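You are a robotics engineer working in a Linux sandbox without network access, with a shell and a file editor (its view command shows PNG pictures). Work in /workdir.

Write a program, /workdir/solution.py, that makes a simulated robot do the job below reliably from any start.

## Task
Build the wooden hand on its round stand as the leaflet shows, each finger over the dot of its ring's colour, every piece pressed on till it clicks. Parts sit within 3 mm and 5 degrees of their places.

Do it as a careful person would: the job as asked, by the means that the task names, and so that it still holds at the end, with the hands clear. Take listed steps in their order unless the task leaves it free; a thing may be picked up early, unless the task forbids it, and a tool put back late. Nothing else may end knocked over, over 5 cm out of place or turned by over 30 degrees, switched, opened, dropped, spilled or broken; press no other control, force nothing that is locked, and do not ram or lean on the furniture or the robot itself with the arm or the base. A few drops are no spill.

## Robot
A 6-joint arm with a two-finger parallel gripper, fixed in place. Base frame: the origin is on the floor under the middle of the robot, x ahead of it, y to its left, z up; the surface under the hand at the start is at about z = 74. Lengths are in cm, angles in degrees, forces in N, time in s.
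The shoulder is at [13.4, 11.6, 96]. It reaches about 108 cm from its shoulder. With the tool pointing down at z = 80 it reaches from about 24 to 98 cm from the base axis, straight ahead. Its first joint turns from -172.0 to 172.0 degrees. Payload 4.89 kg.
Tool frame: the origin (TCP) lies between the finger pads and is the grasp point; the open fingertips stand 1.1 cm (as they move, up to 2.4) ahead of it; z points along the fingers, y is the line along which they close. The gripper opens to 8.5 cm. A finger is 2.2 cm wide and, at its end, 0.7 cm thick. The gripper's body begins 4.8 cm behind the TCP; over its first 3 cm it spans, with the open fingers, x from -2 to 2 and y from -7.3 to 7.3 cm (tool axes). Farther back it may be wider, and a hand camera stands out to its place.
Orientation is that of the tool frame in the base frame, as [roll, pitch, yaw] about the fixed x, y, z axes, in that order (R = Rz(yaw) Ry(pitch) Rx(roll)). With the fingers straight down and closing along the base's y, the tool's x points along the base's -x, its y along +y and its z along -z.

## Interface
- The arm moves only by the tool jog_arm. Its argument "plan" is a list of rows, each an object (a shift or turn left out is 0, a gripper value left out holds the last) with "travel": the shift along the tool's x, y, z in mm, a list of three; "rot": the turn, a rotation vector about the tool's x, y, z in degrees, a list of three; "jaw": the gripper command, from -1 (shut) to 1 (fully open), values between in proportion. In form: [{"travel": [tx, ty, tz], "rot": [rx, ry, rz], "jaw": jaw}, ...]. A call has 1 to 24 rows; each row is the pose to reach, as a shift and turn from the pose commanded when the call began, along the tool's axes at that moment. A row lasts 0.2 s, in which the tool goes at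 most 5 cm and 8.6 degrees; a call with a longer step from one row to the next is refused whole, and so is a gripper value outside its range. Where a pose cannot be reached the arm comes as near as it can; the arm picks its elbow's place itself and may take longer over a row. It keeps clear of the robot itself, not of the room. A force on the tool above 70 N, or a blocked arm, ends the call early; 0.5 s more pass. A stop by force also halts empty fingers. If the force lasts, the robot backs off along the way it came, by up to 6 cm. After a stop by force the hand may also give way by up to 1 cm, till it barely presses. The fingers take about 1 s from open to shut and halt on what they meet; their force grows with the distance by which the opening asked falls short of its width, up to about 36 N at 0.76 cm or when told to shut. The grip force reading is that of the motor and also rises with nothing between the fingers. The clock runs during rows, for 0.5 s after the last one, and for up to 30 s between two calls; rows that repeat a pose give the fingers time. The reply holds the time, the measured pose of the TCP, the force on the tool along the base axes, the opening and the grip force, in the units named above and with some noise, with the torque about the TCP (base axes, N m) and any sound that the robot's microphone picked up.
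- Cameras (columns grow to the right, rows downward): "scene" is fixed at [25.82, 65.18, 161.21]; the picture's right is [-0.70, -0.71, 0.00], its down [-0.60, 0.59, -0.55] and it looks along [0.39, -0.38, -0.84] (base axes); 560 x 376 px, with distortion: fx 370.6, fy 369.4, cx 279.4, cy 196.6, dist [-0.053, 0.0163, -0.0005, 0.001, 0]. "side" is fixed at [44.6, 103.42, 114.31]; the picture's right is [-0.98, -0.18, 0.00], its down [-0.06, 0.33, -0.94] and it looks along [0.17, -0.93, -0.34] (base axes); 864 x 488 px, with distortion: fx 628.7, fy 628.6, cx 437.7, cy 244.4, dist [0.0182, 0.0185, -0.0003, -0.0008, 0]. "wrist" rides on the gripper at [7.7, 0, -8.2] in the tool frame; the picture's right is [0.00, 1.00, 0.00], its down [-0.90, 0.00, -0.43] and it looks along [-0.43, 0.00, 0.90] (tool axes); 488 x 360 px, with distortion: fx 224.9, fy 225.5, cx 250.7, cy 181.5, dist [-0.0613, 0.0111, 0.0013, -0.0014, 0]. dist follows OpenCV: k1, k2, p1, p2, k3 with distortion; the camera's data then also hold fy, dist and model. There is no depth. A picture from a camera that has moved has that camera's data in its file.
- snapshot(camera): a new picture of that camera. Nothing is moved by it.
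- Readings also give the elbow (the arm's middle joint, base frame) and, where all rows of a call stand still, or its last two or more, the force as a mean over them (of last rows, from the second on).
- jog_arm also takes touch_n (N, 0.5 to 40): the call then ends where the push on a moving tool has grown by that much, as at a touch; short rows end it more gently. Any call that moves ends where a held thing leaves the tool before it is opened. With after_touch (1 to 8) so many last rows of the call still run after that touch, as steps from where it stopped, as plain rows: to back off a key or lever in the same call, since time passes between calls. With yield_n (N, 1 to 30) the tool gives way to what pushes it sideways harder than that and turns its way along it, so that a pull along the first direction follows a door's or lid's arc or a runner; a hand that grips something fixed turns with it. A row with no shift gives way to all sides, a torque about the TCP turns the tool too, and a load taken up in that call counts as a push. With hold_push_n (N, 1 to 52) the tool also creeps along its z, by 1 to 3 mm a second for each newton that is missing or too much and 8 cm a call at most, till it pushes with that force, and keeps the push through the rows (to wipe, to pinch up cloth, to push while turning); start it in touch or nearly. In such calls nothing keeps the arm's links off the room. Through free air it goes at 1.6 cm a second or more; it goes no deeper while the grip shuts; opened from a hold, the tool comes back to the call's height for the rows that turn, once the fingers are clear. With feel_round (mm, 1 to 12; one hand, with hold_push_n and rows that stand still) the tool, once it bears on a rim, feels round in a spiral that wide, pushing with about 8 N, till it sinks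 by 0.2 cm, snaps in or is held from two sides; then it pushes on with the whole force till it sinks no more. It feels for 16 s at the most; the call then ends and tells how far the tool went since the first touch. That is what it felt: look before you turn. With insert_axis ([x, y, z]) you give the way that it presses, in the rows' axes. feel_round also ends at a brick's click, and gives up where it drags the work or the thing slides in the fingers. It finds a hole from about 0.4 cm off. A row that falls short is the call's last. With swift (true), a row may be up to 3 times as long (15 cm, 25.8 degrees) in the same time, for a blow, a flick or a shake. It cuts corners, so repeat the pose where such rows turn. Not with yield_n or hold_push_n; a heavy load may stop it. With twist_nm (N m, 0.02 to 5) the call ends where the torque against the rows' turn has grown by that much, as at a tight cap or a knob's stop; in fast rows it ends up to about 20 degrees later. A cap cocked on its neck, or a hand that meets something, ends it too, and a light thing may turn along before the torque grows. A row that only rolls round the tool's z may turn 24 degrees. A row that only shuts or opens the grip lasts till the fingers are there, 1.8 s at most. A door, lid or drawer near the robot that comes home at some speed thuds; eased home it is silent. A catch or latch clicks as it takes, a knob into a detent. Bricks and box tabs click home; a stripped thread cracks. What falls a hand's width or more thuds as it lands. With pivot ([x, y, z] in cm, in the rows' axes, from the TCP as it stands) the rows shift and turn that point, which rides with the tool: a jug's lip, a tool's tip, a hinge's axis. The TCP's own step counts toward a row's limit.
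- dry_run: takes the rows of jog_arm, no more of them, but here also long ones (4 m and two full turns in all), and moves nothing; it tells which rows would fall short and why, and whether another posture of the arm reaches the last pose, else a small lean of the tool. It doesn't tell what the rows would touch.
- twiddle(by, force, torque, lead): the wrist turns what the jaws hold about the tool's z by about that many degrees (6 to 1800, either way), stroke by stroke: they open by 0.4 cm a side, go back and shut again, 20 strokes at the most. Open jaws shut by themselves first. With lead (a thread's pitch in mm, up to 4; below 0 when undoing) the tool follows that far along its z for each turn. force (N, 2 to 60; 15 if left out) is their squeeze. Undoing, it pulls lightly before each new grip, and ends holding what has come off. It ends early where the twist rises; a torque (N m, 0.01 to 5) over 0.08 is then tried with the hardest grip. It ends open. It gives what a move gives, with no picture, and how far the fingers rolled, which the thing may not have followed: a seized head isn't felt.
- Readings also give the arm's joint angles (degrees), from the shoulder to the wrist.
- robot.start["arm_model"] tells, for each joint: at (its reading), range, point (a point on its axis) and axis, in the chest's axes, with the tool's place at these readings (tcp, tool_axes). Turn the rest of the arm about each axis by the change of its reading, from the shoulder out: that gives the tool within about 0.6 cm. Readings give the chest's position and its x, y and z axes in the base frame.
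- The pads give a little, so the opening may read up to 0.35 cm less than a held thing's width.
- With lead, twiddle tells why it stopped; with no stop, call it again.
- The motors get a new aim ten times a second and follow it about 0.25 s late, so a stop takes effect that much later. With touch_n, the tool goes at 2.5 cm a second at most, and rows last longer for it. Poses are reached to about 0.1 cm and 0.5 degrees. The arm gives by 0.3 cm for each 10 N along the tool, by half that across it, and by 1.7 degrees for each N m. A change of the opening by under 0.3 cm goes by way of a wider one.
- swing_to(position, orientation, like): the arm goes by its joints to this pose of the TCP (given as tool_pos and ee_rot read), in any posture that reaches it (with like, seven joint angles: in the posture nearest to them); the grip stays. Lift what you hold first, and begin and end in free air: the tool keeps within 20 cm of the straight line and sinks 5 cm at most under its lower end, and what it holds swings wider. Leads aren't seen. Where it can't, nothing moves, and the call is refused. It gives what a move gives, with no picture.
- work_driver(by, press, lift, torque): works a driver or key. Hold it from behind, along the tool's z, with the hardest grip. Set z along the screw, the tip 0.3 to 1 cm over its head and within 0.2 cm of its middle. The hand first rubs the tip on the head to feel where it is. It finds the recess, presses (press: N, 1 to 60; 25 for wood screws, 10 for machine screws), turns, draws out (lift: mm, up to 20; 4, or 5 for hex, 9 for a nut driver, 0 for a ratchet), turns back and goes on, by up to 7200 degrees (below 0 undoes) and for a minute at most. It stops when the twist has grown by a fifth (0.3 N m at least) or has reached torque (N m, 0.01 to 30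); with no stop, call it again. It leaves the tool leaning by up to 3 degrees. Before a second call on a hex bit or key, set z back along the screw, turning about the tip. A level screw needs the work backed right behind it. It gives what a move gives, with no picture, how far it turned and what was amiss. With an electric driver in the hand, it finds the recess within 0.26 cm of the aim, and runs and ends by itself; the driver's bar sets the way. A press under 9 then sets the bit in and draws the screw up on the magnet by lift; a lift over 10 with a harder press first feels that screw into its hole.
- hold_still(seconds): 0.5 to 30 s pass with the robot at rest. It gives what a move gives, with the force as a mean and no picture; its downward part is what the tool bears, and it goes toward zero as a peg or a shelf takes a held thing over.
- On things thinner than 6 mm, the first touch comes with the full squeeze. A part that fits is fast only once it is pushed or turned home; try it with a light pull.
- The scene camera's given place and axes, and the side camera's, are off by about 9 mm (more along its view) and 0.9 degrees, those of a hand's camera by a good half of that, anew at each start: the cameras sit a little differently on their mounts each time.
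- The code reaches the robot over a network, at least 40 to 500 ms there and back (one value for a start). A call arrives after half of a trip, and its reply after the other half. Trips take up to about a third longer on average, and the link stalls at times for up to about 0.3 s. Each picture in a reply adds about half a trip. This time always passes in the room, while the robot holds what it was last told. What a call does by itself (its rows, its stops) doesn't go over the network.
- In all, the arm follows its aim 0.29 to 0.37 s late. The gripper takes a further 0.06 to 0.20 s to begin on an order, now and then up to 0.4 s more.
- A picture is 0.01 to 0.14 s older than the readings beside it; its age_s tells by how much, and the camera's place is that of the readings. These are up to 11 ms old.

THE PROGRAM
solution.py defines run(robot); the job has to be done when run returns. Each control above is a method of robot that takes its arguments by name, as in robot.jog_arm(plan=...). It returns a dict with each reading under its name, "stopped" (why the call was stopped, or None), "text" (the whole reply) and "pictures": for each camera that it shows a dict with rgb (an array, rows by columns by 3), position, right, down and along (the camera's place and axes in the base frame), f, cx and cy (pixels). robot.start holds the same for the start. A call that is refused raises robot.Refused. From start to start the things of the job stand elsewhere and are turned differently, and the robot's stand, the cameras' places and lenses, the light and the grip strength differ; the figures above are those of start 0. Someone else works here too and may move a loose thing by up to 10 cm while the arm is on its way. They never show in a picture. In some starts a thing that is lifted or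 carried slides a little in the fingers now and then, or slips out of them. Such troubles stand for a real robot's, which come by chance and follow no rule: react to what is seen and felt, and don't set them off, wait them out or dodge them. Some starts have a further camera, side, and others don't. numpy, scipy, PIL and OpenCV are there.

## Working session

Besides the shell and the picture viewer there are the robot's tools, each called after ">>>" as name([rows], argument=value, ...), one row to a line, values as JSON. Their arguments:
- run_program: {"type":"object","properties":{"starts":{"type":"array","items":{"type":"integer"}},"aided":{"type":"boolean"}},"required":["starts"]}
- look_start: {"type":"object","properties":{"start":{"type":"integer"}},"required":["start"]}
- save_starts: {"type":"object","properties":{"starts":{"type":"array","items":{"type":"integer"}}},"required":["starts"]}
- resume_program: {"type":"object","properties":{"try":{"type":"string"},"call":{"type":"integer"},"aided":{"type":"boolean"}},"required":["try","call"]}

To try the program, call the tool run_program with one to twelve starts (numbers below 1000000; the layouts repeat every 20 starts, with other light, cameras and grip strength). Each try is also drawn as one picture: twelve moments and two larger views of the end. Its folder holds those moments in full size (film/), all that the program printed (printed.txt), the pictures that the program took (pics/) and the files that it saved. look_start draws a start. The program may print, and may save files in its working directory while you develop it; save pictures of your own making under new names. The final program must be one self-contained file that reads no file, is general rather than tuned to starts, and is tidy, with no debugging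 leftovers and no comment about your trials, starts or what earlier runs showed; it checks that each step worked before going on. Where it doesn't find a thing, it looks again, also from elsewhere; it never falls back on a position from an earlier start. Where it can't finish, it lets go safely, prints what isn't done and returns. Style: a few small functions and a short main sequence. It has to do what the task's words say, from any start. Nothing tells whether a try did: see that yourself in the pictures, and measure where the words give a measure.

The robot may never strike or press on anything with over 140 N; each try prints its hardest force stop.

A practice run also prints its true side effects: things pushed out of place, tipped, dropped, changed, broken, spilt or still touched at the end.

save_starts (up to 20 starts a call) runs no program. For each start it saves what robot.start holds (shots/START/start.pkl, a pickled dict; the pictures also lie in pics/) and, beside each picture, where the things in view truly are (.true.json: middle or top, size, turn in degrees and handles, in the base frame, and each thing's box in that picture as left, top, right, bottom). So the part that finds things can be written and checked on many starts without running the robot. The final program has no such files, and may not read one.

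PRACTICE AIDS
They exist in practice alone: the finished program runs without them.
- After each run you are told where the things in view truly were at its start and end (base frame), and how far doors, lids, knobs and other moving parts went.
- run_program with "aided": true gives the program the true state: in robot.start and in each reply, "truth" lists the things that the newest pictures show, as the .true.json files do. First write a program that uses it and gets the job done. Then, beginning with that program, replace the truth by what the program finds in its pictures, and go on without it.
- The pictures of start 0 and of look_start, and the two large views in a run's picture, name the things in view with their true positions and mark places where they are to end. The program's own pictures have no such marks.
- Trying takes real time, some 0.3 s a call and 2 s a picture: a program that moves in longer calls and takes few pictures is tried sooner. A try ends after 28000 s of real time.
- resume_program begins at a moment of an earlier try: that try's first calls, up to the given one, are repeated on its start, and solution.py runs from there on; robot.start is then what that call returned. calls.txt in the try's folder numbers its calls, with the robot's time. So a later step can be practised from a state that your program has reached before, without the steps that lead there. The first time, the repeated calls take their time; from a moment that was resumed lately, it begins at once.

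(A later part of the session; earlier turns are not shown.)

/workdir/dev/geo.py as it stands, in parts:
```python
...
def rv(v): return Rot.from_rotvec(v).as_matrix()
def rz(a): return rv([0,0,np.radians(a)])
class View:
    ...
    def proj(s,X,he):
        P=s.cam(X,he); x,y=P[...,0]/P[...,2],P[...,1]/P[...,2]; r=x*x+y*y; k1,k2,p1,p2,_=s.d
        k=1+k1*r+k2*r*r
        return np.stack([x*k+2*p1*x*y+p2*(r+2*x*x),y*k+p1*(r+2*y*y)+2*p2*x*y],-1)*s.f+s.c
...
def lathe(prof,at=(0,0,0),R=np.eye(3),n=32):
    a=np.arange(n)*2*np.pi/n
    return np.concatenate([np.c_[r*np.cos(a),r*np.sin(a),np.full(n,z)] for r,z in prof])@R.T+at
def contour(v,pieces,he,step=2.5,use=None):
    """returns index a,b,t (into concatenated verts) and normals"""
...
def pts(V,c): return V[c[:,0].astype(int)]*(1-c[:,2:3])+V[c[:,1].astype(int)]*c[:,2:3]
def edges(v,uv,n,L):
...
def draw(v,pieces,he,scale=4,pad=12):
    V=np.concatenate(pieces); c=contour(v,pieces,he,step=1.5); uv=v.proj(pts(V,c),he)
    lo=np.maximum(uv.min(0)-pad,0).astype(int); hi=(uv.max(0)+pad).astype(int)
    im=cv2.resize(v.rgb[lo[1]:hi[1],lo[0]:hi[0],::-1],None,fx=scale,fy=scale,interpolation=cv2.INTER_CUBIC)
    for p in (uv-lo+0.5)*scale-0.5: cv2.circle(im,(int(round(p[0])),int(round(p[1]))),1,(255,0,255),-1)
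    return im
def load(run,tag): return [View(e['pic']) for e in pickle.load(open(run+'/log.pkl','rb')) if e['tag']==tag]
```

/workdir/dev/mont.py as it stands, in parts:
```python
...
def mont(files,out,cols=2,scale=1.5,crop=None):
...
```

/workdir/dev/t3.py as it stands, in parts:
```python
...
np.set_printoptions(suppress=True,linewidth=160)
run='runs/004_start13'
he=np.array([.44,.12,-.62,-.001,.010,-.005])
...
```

>>> run_program(starts=[22,23,24,27,29,31,32,33,35,36,37,39], aided=true)

```text
start 22: the program ran to its end; ended at 102 s after 68 calls; force stops 0; side effects: none; picture: runs/009_start22/film.png
truly, at the start (base frame, cm): wooden wrist middle [79.4, 35.6, 77.7], turned -73.0 degrees; wooden palm middle [51.0, 25.5, 78.1], turned 68.0 degrees; black-ringed finger middle [61.5, 51.5, 78.5], turned -90.0 degrees; green-ringed finger middle [61.5, 22.5, 78.2], turned -90.0 degrees; red-ringed finger middle [68.0, 15.5, 78.1], turned -90.0 degrees; blue-ringed finger middle [70.7, 47.8, 77.4], turned -126.0 degrees; wooden thumb middle [73.6, 35.0, 77.4], turned 176.0 degrees
truly, at the end (base frame, cm): wooden wrist middle [79.7, 35.3, 77.7], turned -74.0 degrees; wooden palm middle [51.0, 25.6, 78.1], turned 68.0 degrees; black-ringed finger middle [61.5, 51.5, 78.5], turned -90.0 degrees; green-ringed finger middle [61.5, 22.5, 78.2], turned -94.0 degrees; red-ringed finger middle [68.0, 15.5, 78.1], turned -90.0 degrees; blue-ringed finger middle [70.7, 47.8, 77.4], turned -126.0 degrees; wooden thumb middle [73.6, 35.0, 77.4], turned 176.0 degrees; round hand stand middle [65.0, 36.5, 76.3], turned -90.0 degrees; wooden hand drawing board middle [70.0, 36.5, 74.9], turned -90.0 degrees; wooden hand leaflet middle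 [97.3, 37.0, 87.3], turned -89.0 degrees
wooden wrist steady
wooden palm steady
red-ringed finger steady
green-ringed finger steady

start 23: the program ran to its end; ended at 126 s after 68 calls; force stops 0; side effects: none; picture: runs/009_start23/film.png
truly, at the start (base frame, cm): wooden wrist middle [60.0, 24.9, 76.9], turned -24.0 degrees; wooden palm middle [60.6, -3.6, 78.1], turned 0.0 degrees; black-ringed finger middle [71.5, 26.5, 78.5], turned -90.0 degrees; green-ringed finger middle [71.5, -2.5, 78.2], turned -90.0 degrees; red-ringed finger middle [78.0, -9.5, 78.1], turned -90.0 degrees; blue-ringed finger middle [68.7, 41.9, 77.4], turned -103.0 degrees; wooden thumb middle [59.0, 12.7, 76.6], turned 29.0 degrees; round hand stand middle [75.0, 11.5, 76.3], turned -90.0 degrees
truly, at the end (base frame, cm): wooden wrist middle [59.9, 24.9, 76.9], turned -24.0 degrees; wooden palm middle [60.5, -3.3, 78.1], turned 0.0 degrees; black-ringed finger middle [71.5, 26.5, 78.5], turned -90.0 degrees; green-ringed finger middle [71.5, -2.5, 78.2], turned -90.0 degrees; red-ringed finger middle [78.0, -9.5, 78.1], turned -90.0 degrees; blue-ringed finger middle [68.7, 41.9, 77.4], turned -103.0 degrees; wooden thumb middle [59.0, 12.7, 76.6], turned 29.0 degrees; round hand stand middle [75.0, 11.5, 76.3], turned -90.0 degrees; wooden hand drawing board middle [80.0, 11.5, 74.9], turned -90.0 degrees; wooden hand leaflet middle [107.3, 12.0, 87.3], turned -90.0 degrees
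wooden wrist steady
wooden palm steady
red-ringed finger steady
green-ringed finger steady

start 24: the program ran to its end; ended at 106 s after 68 calls; force stops 0; side effects: none; picture: runs/009_start24/film.png
truly, at the start (base frame, cm): wooden wrist middle [60.4, 62.1, 77.7], turned 121.0 degrees; wooden palm middle [44.9, 24.0, 78.1], turned 107.0 degrees; black-ringed finger middle [56.5, 46.5, 78.5], turned -90.0 degrees; green-ringed finger middle [56.5, 17.5, 78.2], turned -90.0 degrees; red-ringed finger middle [63.0, 10.5, 78.1], turned -90.0 degrees; blue-ringed finger middle [73.0, 51.7, 77.4], turned 146.0 degrees; wooden thumb middle [47.0, 56.2, 74.8], turned -71.0 degrees; round hand stand middle [60.0, 31.5, 76.3], turned -90.0 degrees; wooden hand drawing board middle [65.0, 31.5, 74.9], turned -90.0 degrees
truly, at the end (base frame, cm): wooden wrist middle [60.4, 62.3, 77.7], turned 121.0 degrees; wooden palm middle [44.8, 24.2, 78.1], turned 107.0 degrees; black-ringed finger middle [56.5, 46.5, 78.5], turned -90.0 degrees; green-ringed finger middle [56.5, 17.5, 78.2], turned -89.0 degrees; red-ringed finger middle [63.0, 10.5, 78.1], turned -100.0 degrees; blue-ringed finger middle [73.0, 51.7, 77.4], turned 146.0 degrees; wooden thumb middle [47.0, 56.2, 74.8], turned -71.0 degrees; round hand stand middle [60.0, 31.5, 76.3], turned -90.0 degrees; wooden hand drawing board middle [65.0, 31.5, 74.9], turned -90.0 degrees; wooden hand leaflet middle [92.5, 29.8, 87.3], turned -92.0 degrees
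wooden wrist steady
wooden palm steady
red-ringed finger steady
green-ringed finger steady

start 27: the program ran to its end; ended at 109 s after 63 calls; force stops 0; side effects: none; picture: runs/009_start27/film.png
truly, at the start (base frame, cm): wooden wrist middle [51.8, 56.3, 77.7], turned -22.0 degrees; wooden palm middle [72.3, 33.8, 78.9], turned 81.0 degrees; black-ringed finger middle [51.5, 41.5, 78.5], turned -90.0 degrees; green-ringed finger middle [51.5, 12.5, 78.2], turned -90.0 degrees; red-ringed finger middle [58.0, 5.5, 78.1], turned -90.0 degrees; blue-ringed finger middle [59.0, 53.6, 77.4], turned -41.0 degrees; wooden thumb middle [64.7, 50.4, 77.4], turned -100.0 degrees; round hand stand middle [55.0, 26.5, 76.3], turned -90.0 degrees; wooden hand drawing board middle [60.0, 26.5, 74.9], turned -90.0 degrees; wooden hand leaflet middle [87.5, 27.0, 87.3], turned -89.0 degrees
truly, at the end (base frame, cm): wooden wrist middle [51.7, 56.4, 77.7], turned -26.0 degrees; wooden palm middle [72.2, 33.8, 78.9], turned 81.0 degrees; black-ringed finger middle [51.5, 41.5, 78.5], turned -90.0 degrees; green-ringed finger middle [51.5, 12.5, 78.2], turned -56.0 degrees; red-ringed finger middle [54.2, 35.3, 75.6], turned -174.0 degrees; blue-ringed finger middle [59.0, 53.6, 77.4], turned -41.0 degrees; wooden thumb middle [64.7, 50.4, 77.4], turned -100.0 degrees; round hand stand middle [55.0, 26.5, 76.3], turned -90.0 degrees; wooden hand drawing board middle [60.0, 26.5, 74.9], turned -90.0 degrees; wooden hand leaflet middle [87.5, 27.0, 87.3], turned -89.0 degrees
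wooden wrist ('SLID', [[0.05, -0.03, 3.24, 0.0], [0.04, 0.0, 3.21, 0.0], [0.04, 0.04, 3.23, 0.0], [0.11, 0.03, 3.15, 0.0], [0.11, -0.04, 4.58, 1.0]])
wooden palm steady
red-ringed finger LOST 2 79.0 F[0.2, 0.5, -1.2] g0.0 ['heard: thud'] stopped in row 10: the held thing left the tool; the command [54.93, 29.94, 95.12] stopped in row 10: the held thing left the tool; the commanded pose is now the measured one
   [54.2, 35.3, 75.6] 93
red-ringed finger steady
green-ringed finger steady

start 29: the program ran to its end; ended at 91 s after 51 calls; force stops 0; side effects: none; picture: runs/009_start29/film.png
truly, at the start (base frame, cm): wooden wrist middle [64.0, 66.2, 77.7], turned -84.0 degrees; wooden palm middle [49.4, 12.8, 78.9], turned -82.0 degrees; black-ringed finger middle [51.5, 51.5, 78.5], turned -90.0 degrees; green-ringed finger middle [51.5, 22.5, 78.2], turned -90.0 degrees; red-ringed finger middle [58.0, 15.5, 78.1], turned -90.0 degrees; blue-ringed finger middle [69.7, 51.3, 77.4], turned 68.0 degrees; wooden thumb middle [66.1, 38.9, 77.4], turned -83.0 degrees; round hand stand middle [55.0, 36.5, 76.3], turned -90.0 degrees; wooden hand drawing board middle [60.0, 36.5, 74.9], turned -90.0 degrees; wooden hand leaflet middle [87.8, 34.5, 87.3], turned -89.0 degrees
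truly, at the end (base frame, cm): wooden wrist middle [64.0, 66.2, 77.7], turned -84.0 degrees; wooden palm middle [49.4, 12.7, 78.9], turned -82.0 degrees; black-ringed finger middle [51.5, 51.5, 78.5], turned -90.0 degrees; green-ringed finger middle [51.5, 22.5, 78.2], turned -90.0 degrees; red-ringed finger middle [58.0, 15.5, 78.1], turned -89.0 degrees; blue-ringed finger middle [69.7, 51.3, 77.4], turned 68.0 degrees; wooden thumb middle [66.1, 38.9, 77.4], turned -83.0 degrees; round hand stand middle [55.0, 36.5, 76.3], turned -90.0 degrees; wooden hand drawing board middle [60.0, 36.5, 74.9], turned -90.0 degrees; wooden hand leaflet middle [87.8, 34.5, 87.3], turned -89.0 degrees
wooden palm steady
red-ringed finger steady
green-ringed finger steady

start 31: the program ran to its end; ended at 106 s after 68 calls; force stops 0; side effects: none; picture: runs/009_start31/film.png
truly, at the start (base frame, cm): wooden wrist middle [72.2, 39.1, 77.7], turned 88.0 degrees; wooden palm middle [67.6, 54.0, 78.9], turned 95.0 degrees; black-ringed finger middle [51.5, 51.5, 78.5], turned -90.0 degrees; green-ringed finger middle [51.5, 22.5, 78.2], turned -90.0 degrees; red-ringed finger middle [58.0, 15.5, 78.1], turned -90.0 degrees; blue-ringed finger middle [39.0, 48.1, 76.6], turned 98.0 degrees; wooden thumb middle [69.5, 33.3, 77.4], turned -36.0 degrees; round hand stand middle [55.0, 36.5, 76.3], turned -90.0 degrees
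truly, at the end (base frame, cm): wooden wrist middle [72.2, 38.9, 77.7], turned 88.0 degrees; wooden palm middle [67.4, 54.0, 78.9], turned 95.0 degrees; black-ringed finger middle [51.5, 51.5, 78.5], turned -90.0 degrees; green-ringed finger middle [51.5, 22.5, 78.2], turned -90.0 degrees; red-ringed finger middle [52.8, 13.6, 75.6], turned -173.0 degrees; blue-ringed finger middle [39.0, 48.1, 76.6], turned 98.0 degrees; wooden thumb middle [69.5, 33.3, 77.4], turned -36.0 degrees; round hand stand middle [55.0, 36.5, 76.3], turned -90.0 degrees; wooden hand drawing board middle [60.0, 36.5, 74.9], turned -90.0 degrees; wooden hand leaflet middle [87.6, 37.2, 87.3], turned -92.0 degrees
wooden wrist steady
wooden palm steady
red-ringed finger steady
green-ringed finger steady

start 32: the program ran to its end; ended at 103 s after 68 calls; force stops 0; side effects: none; picture: runs/009_start32/film.png
truly, at the start (base frame, cm): wooden wrist middle [43.2, 33.9, 76.9], turned 113.0 degrees; wooden palm middle [54.5, 4.8, 78.9], turned 4.0 degrees; black-ringed finger middle [56.5, 46.5, 78.5], turned -90.0 degrees; green-ringed finger middle [56.5, 17.5, 78.2], turned -90.0 degrees; red-ringed finger middle [63.0, 10.5, 78.1], turned -90.0 degrees; blue-ringed finger middle [54.5, 41.9, 77.4], turned 103.0 degrees; wooden thumb middle [70.5, 43.7, 77.4], turned -33.0 degrees; round hand stand middle [60.0, 31.5, 76.3], turned -90.0 degrees; wooden hand drawing board middle [65.0, 31.5, 74.9], turned -90.0 degrees
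truly, at the end (base frame, cm): wooden wrist middle [43.3, 33.8, 76.9], turned 113.0 degrees; wooden palm middle [54.5, 4.7, 78.9], turned 4.0 degrees; black-ringed finger middle [56.5, 46.5, 78.5], turned -90.0 degrees; green-ringed finger middle [56.5, 17.5, 78.2], turned -92.0 degrees; red-ringed finger middle [65.8, 12.8, 75.6], turned -51.0 degrees; blue-ringed finger middle [54.5, 41.9, 77.4], turned 103.0 degrees; wooden thumb middle [70.5, 43.7, 77.4], turned -33.0 degrees; round hand stand middle [60.0, 31.5, 76.3], turned -90.0 degrees; wooden hand drawing board middle [65.0, 31.5, 74.9], turned -90.0 degrees; wooden hand leaflet middle [93.0, 31.9, 87.3], turned -89.0 degrees
wooden wrist steady
wooden palm steady
red-ringed finger steady
green-ringed finger steady

start 33: the program ran to its end; ended at 76 s after 51 calls; force stops 0; side effects: none; picture: runs/009_start33/film.png
truly, at the start (base frame, cm): wooden wrist middle [74.7, 57.0, 77.7], turned -99.0 degrees; wooden palm middle [49.4, 22.6, 78.1], turned 32.0 degrees; black-ringed finger middle [61.5, 51.5, 78.5], turned -90.0 degrees; green-ringed finger middle [61.5, 22.5, 78.2], turned -90.0 degrees; red-ringed finger middle [68.0, 15.5, 78.1], turned -90.0 degrees; blue-ringed finger middle [50.2, 44.0, 76.6], turned -105.0 degrees; wooden thumb middle [74.1, 65.8, 77.4], turned 31.0 degrees
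truly, at the end (base frame, cm): wooden wrist middle [74.7, 57.0, 77.7], turned -99.0 degrees; wooden palm middle [49.3, 22.8, 78.1], turned 32.0 degrees; black-ringed finger middle [61.5, 51.5, 78.5], turned -90.0 degrees; green-ringed finger middle [61.5, 22.5, 78.2], turned -90.0 degrees; red-ringed finger middle [67.0, 12.0, 75.6], turned -6.0 degrees; blue-ringed finger middle [50.2, 44.0, 76.6], turned -105.0 degrees; wooden thumb middle [74.1, 65.8, 77.4], turned 31.0 degrees; round hand stand middle [65.0, 36.5, 76.3], turned -90.0 degrees; wooden hand drawing board middle [70.0, 36.5, 74.9], turned -90.0 degrees; wooden hand leaflet middle [96.8, 36.7, 87.3], turned -91.0 degrees
wooden palm ('SLID', [[0.84, -0.01, 2.21, 1.0], [0.79, -0.03, 2.19, 1.0], [0.77, -0.06, 2.24, 1.0], [0.85, 0.01, 2.54, 0.0], [0.77, 0.03, 2.57, 0.0]])
red-ringed finger steady
green-ringed finger steady

start 35: the program ran to its end; ended at 103 s after 68 calls; force stops 0; side effects: none; picture: runs/009_start35/film.png
truly, at the start (base frame, cm): wooden wrist middle [54.8, 52.1, 76.9], turned 178.0 degrees; wooden palm middle [80.5, 34.6, 78.9], turned -86.0 degrees; black-ringed finger middle [66.5, 51.5, 78.5], turned -90.0 degrees; green-ringed finger middle [66.5, 22.5, 78.2], turned -90.0 degrees; red-ringed finger middle [73.0, 15.5, 78.1], turned -90.0 degrees; blue-ringed finger middle [58.5, 35.1, 76.6], turned 41.0 degrees; wooden thumb middle [45.2, 50.7, 76.6], turned -9.0 degrees
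truly, at the end (base frame, cm): wooden wrist middle [54.5, 51.7, 76.9], turned 178.0 degrees; wooden palm middle [80.6, 34.8, 78.9], turned -86.0 degrees; black-ringed finger middle [66.5, 51.5, 78.5], turned -90.0 degrees; green-ringed finger middle [66.5, 22.5, 78.2], turned -90.0 degrees; red-ringed finger middle [77.0, 10.6, 75.6], turned -73.0 degrees; blue-ringed finger middle [58.5, 35.1, 76.6], turned 41.0 degrees; wooden thumb middle [45.2, 50.7, 76.6], turned -9.0 degrees; round hand stand middle [70.0, 36.5, 76.3], turned -90.0 degrees; wooden hand drawing board middle [75.0, 36.5, 74.9], turned -90.0 degrees; wooden hand leaflet middle [102.6, 32.6, 87.3], turned -90.0 degrees
wooden wrist steady
wooden palm steady
red-ringed finger steady
green-ringed finger steady

start 36: the program ran to its end; ended at 97 s after 68 calls; force stops 0; side effects: none; picture: runs/009_start36/film.png
truly, at the start (base frame, cm): wooden wrist middle [44.7, 43.6, 76.9], turned 166.0 degrees; wooden palm middle [73.2, 21.2, 78.9], turned 126.0 degrees; black-ringed finger middle [56.5, 51.5, 78.5], turned -90.0 degrees; green-ringed finger middle [56.5, 22.5, 78.2], turned -90.0 degrees; red-ringed finger middle [63.0, 15.5, 78.1], turned -90.0 degrees; blue-ringed finger middle [42.0, 38.2, 76.6], turned 145.0 degrees; wooden thumb middle [66.3, 58.9, 77.4], turned -171.0 degrees
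truly, at the end (base frame, cm): wooden wrist middle [44.5, 43.5, 76.9], turned 167.0 degrees; wooden palm middle [73.4, 21.1, 78.9], turned 126.0 degrees; black-ringed finger middle [56.5, 51.5, 78.5], turned -90.0 degrees; green-ringed finger middle [52.4, 21.9, 75.6], turned -81.0 degrees; red-ringed finger middle [63.0, 15.5, 78.1], turned -76.0 degrees; blue-ringed finger middle [42.0, 38.2, 76.6], turned 145.0 degrees; wooden thumb middle [66.3, 58.9, 77.4], turned -171.0 degrees; round hand stand middle [60.0, 36.5, 76.3], turned -90.0 degrees; wooden hand drawing board middle [65.0, 36.5, 74.9], turned -90.0 degrees; wooden hand leaflet middle [91.6, 39.5, 87.3], turned -90.0 degrees
wooden wrist steady
wooden palm steady
red-ringed finger steady
green-ringed finger steady

start 37: the program ran to its end; ended at 76 s after 54 calls; force stops 0; side effects: none; picture: runs/009_start37/film.png
truly, at the start (base frame, cm): wooden wrist middle [67.1, 52.1, 77.7], turned -132.0 degrees; wooden palm middle [39.5, 26.9, 78.1], turned -79.0 degrees; black-ringed finger middle [51.5, 51.5, 78.5], turned -90.0 degrees; green-ringed finger middle [51.5, 22.5, 78.2], turned -90.0 degrees; red-ringed finger middle [58.0, 15.5, 78.1], turned -90.0 degrees; blue-ringed finger middle [45.8, 52.6, 77.4], turned -50.0 degrees; wooden thumb middle [59.7, 47.0, 77.4], turned 41.0 degrees
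truly, at the end (base frame, cm): wooden wrist middle [67.2, 51.9, 77.7], turned -135.0 degrees; wooden palm middle [39.0, 25.3, 78.1], turned -87.0 degrees; black-ringed finger middle [51.5, 51.5, 78.5], turned -90.0 degrees; green-ringed finger middle [51.6, 9.5, 75.6], turned 101.0 degrees; red-ringed finger middle [58.0, 15.5, 78.1], turned -90.0 degrees; blue-ringed finger middle [45.8, 52.6, 77.4], turned -50.0 degrees; wooden thumb middle [59.7, 47.0, 77.4], turned 41.0 degrees; round hand stand middle [55.0, 36.5, 76.3], turned -90.0 degrees; wooden hand drawing board middle [60.0, 36.5, 74.9], turned -90.0 degrees; wooden hand leaflet middle [87.0, 44.1, 87.3], turned -91.0 degrees
wooden wrist LOST 1 12.9 F[0.2, -0.1, -0.3] g0.01 ['heard: thud'] stopped in row 8: the held thing left the tool; the commande [67.16, 52.14, 95.14] stopped in row 8: the held thing left the tool; the commanded pose is now the measured one
   [67.2, 51.9, 77.7] 0
wooden wrist steady
wooden palm LOST 1 28.2 F[-0.7, -0.3, 1.0] g0.02  stopped in row 7: the held thing left the tool; the commande [39.47, 25.8, 94.97] stopped in row 7: the held thing left the tool; the commanded pose is now the measured one
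   [39.0, 25.3, 78.1] 0
wooden palm steady
red-ringed finger steady
green-ringed finger steady

start 39: the program ran to its end; ended at 122 s after 68 calls; force stops 0; side effects: none; picture: runs/009_start39/film.png
truly, at the start (base frame, cm): wooden wrist middle [37.5, 30.0, 76.9], turned 78.0 degrees; wooden palm middle [66.7, 27.0, 78.9], turned 34.0 degrees; black-ringed finger middle [51.5, 46.5, 78.5], turned -90.0 degrees; green-ringed finger middle [51.5, 17.5, 78.2], turned -90.0 degrees; red-ringed finger middle [58.0, 10.5, 78.1], turned -90.0 degrees; blue-ringed finger middle [66.9, 53.1, 77.4], turned -8.0 degrees; wooden thumb middle [45.0, 37.5, 77.4], turned 26.0 degrees
truly, at the end (base frame, cm): wooden wrist middle [37.7, 30.1, 76.9], turned 78.0 degrees; wooden palm middle [66.7, 27.2, 78.9], turned 34.0 degrees; black-ringed finger middle [51.5, 46.5, 78.5], turned -90.0 degrees; green-ringed finger middle [50.8, 13.2, 75.6], turned -2.0 degrees; red-ringed finger middle [64.7, 13.5, 75.6], turned -124.0 degrees; blue-ringed finger middle [66.9, 53.1, 77.4], turned -8.0 degrees; wooden thumb middle [45.0, 37.5, 77.4], turned 26.0 degrees; round hand stand middle [55.0, 31.5, 76.3], turned -90.0 degrees; wooden hand drawing board middle [60.0, 31.5, 74.9], turned -90.0 degrees; wooden hand leaflet middle [86.5, 30.6, 87.3], turned -90.0 degrees
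wooden wrist steady
wooden palm steady
red-ringed finger steady
green-ringed finger steady
```

```bash
cd /workdir; cat > dev/t4.py <<'EOF'
import sys; sys.path.insert(0,'dev')
from geo import *; from mont import mont
import geo
np.set_printoptions(suppress=True,linewidth=160)
run='runs/004_start13'
def prism(poly,t): return np.array([(x,y,z) for x,z in poly for y in (-t,t)])
def palm(s):
    b,w,h1,H,S,h2,hs,t,b2=s
    return [prism([(-b2,0),(b,0),(w,h1),(w,H),(-w,H),(-w,hs)],t),prism([(-b2,0),(b,0),(-w,hs),(-S,hs),(-S,h2)],t)]
vs=load(run,'palm'); st=load(run,'stand')
# joint fit: hand-eye, stand, palm, dots
def dots(s,side):
    p,z,r=s
    return [lathe([(r,0)],(k*p,side*1.2,z),rv([np.pi/2,0,0]),n=24) for k in (-1.5,-.5,.5,1.5)]
x0=np.r_[.44,.12,-.62,-.001,.010,-.005, 64.92,36.55,76.4, 50.31,23.23,74.1,32.3, 1.8,3.72,2.8,7.1,6.0,1.5,2.25,1.2,1.8, 1.9,6.3,.45]
prior=np.r_[[.5]*3,[.01]*3,[1]*16,.2,.5,.2]
groups=[(v,'s') for v in st]+[(v,'p') for v in vs]+[(vs[i],'d+') for i in (1,2)]+[(vs[i],'d-') for i in (4,6,7,8)]
def model(x,g):
    if g=='s': return [lathe([(5.5,-.1),(5.45,0)],x[6:9],n=96)]
    P=palm(x[13:22]) if g=='p' else dots(x[22:25],1 if g=='d+' else -1)
    return [p@rz(x[12]).T+x[9:12] for p in P]
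for i in (1,2,4,6,7,8): print(i,((vs[i].c0-x0[9:12])@rz(32)).round(1))
groups=[(v,'s') for v in st]+[(v,'p') for v in vs]+[(v,'d+' if ((v.c0-x0[9:12])@rz(32))[1]>0 else 'd-') for v in [vs[i] for i in (1,2,4,6,7)]]
x=x0.copy()
for L in (4,3,2,2):
    obs=[]
    for v,g in groups:
        P=model(x,g); c=contour(v,P,x[:6]); e,ok=edges(v,v.proj(pts(np.concatenate(P),c),x[:6]),c[:,3:5],L); obs.append((v,g,c[ok],e[ok]))
    def res(x): return np.concatenate([((v.proj(pts(np.concatenate(model(x,g)),c),x[:6])-e)*c[:,3:5]).sum(1) for v,g,c,e in obs]+[(x-x0)/prior*.1])
    s=least_squares(res,x,loss='cauchy',f_scale=.4,x_scale='jac',max_nfev=10); x=s.x
print(np.median(abs(s.fun))); print(x[:13].round(3)); print(x[13:].round(3))
he=x[:6]; ims=[]
for v in [vs[i] for i in (2,3,4,5,7,8)]:
    ls=[]
    for X,Z in ((-4.9,x[19]),(-2.85,x[16])):
        P=[lathe([(.22,0),(.22,1.0)],(X,0,Z),n=16)@rz(x[12]).T+x[9:12]]
        ls.append(draw(v,P,he,8,7))
    ims+=ls
mont(ims,'v/a.png',6,1)
EOF
python3 dev/t4.py
python3 - <<'EOF'
import sys; sys.path.insert(0,'dev')
from geo import *; from mont import mont
ims=[]
for s in (0,7,12,15,1,9):
    st=pickle.load(open(f'shots/{s}/start.pkl','rb'))
    v=View(st['pictures']['side']); p=np.array(st['tool_pos']); R=np.diag([-1.,1,-1]); he=np.zeros(6)
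    im=cv2.resize(v.rgb[...,::-1],None,fx=3,fy=3,interpolation=cv2.INTER_CUBIC)
    for x in range(-8,13,2):
        for z in range(-16,3,2):
            u=(v.proj(p+R@[x,0,z],he)+.5)*3; cv2.circle(im,(int(u[0]),int(u[1])),3 if x==0 or z==0 else 2,(0,255,0) if x==0 or z==0 else (0,0,255),-1)
    u=(v.proj(p+R@[2,0,-6],he)*3).astype(int); print(s,u,(v.c0-p).round())
    if u[1]>0: ims.append(im[max(0,u[1]-260):u[1]+260,max(0,u[0]-300):u[0]+300])
mont(ims[:3],'v/b.png',3,.9)
EOF
```

```text
1 [ 9.4 11.5 14.7]
2 [-1.3 15.7 14.7]
4 [-11.8  11.3  15. ]
6 [-11.5 -11.8  15. ]
7 [ -1.3 -15.4  14.6]
8 [-1.  -7.6 19.6]
0.12425902966841651
[ 0.367  0.124 -0.62  -0.     0.013 -0.004 64.921 36.547 76.395 50.325 23.244 74.174 32.643]
[1.755 3.708 2.846 7.021 6.011 1.446 2.201 1.176 1.858 1.9   6.162 0.434]
0 [1463  191] [-14. 121.  14.]
7 [1423  229] [-42. -54.  10.]
12 [1575  444] [-50. -55.  24.]
15 [1922  366] [-20.  55.  17.]
1 [1969  361] [-51. -30.  19.]
9 [1427  393] [-34. -51.  19.]
```

View /workdir/v/a.png

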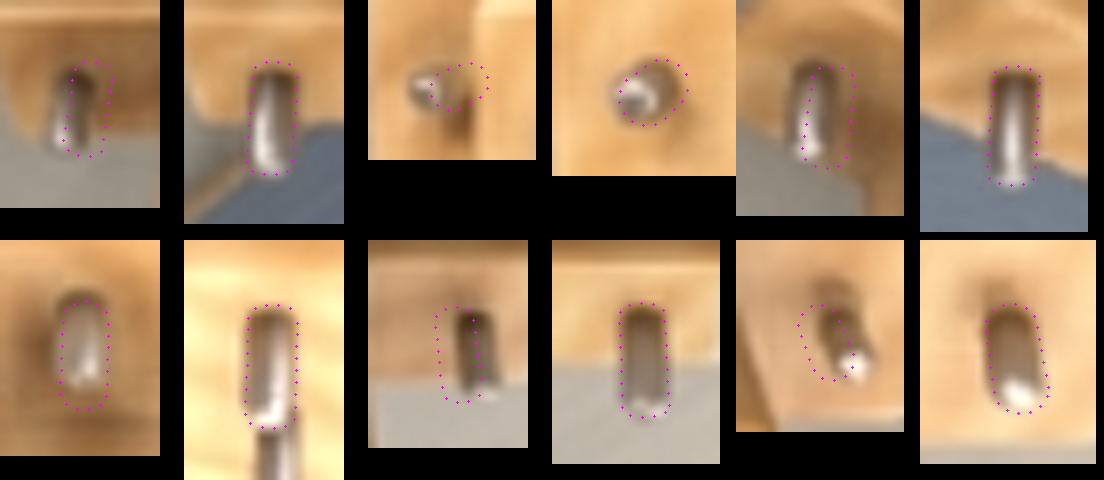

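View /workdir/v/b.png

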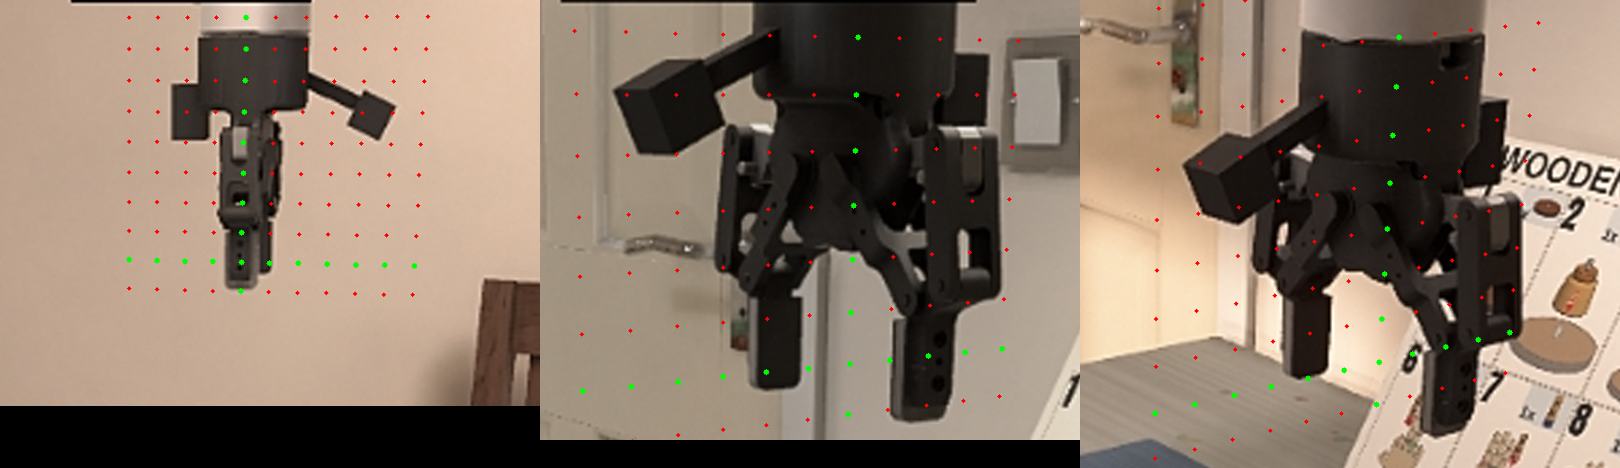

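```bash
cd /workdir; cat > dev/t5.py <<'EOF'
import sys; sys.path.insert(0,'dev')
from geo import *; from mont import mont
import glob
ims=[]
def wood(rgb):
    r,g,b=np.moveaxis(rgb.astype(np.float32),2,0)
    return np.minimum((r-b)/(r+12)/0.33,(g-b)/(r+12)/0.15)
for s in range(20):
    st=pickle.load(open(f'shots/{s}/start.pkl','rb')); v=View(st['pictures']['wrist'])
    rgb=v.rgb.astype(float)
    X=np.array([[x,y,74.] for x in np.arange(30,52,1.) for y in np.arange(-10,70,1.)]); uv=v.proj(X,np.zeros(6)); ok=(uv>0).all(1)&(uv<[487,230]).all(1)
    c=rgb[uv[ok,1].astype(int),uv[ok,0].astype(int)]; c=c[c[:,0]>c[:,2]]
    sat=(c[:,0]-c[:,2])/(c[:,0]+12)
    if len(c): print(s,np.median(c,0),np.percentile(sat,[5,50,90]).round(2))
    im=v.rgb[...,::-1].copy(); m=(wood(v.rgb)>1).astype(np.uint8)
    im[(m-cv2.erode(m,np.ones((3,3))))>0]=(255,0,255)
    ims.append(im)
mont([ims[i] for i in (1,2,7,8,9,10,11,12,14,15,18,19)],'v/a.png',4,.85)
EOF
python3 dev/t5.py
```

```text
0 [193. 178. 164.] [0.14 0.14 0.15]
1 [200. 196. 182.] [0.07 0.08 0.1 ]
2 [160. 147. 135.] [0.12 0.16 0.2 ]
3 [224. 197. 177.] [0.16 0.18 0.48]
4 [157. 150. 133.] [0.11 0.13 0.17]
5 [181. 178. 171.] [0.04 0.05 0.06]
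6 [201. 184. 165.] [0.16 0.17 0.18]
7 [183. 168. 149.] [0.17 0.17 0.19]
8 [151. 144. 137.] [0.07 0.08 0.09]
9 [159. 155. 141.] [0.08 0.1  0.13]
10 [159. 152. 137.] [0.1  0.13 0.14]
11 [142. 122. 109.] [0.11 0.14 0.45]
12 [163. 149. 138.] [0.13 0.15 0.17]
13 [187. 178. 163.] [0.11 0.11 0.12]
14 [169. 152. 135.] [0.12 0.2  0.21]
15 [219. 206. 185.] [0.08 0.11 0.43]
16 [170. 159. 144.] [0.13 0.14 0.15]
17 [180. 170. 167.] [0.06 0.07 0.09]
18 [236.  219.5 203. ] [0.12 0.13 0.15]
19 [181. 174. 164.] [0.06 0.12 0.15]
```

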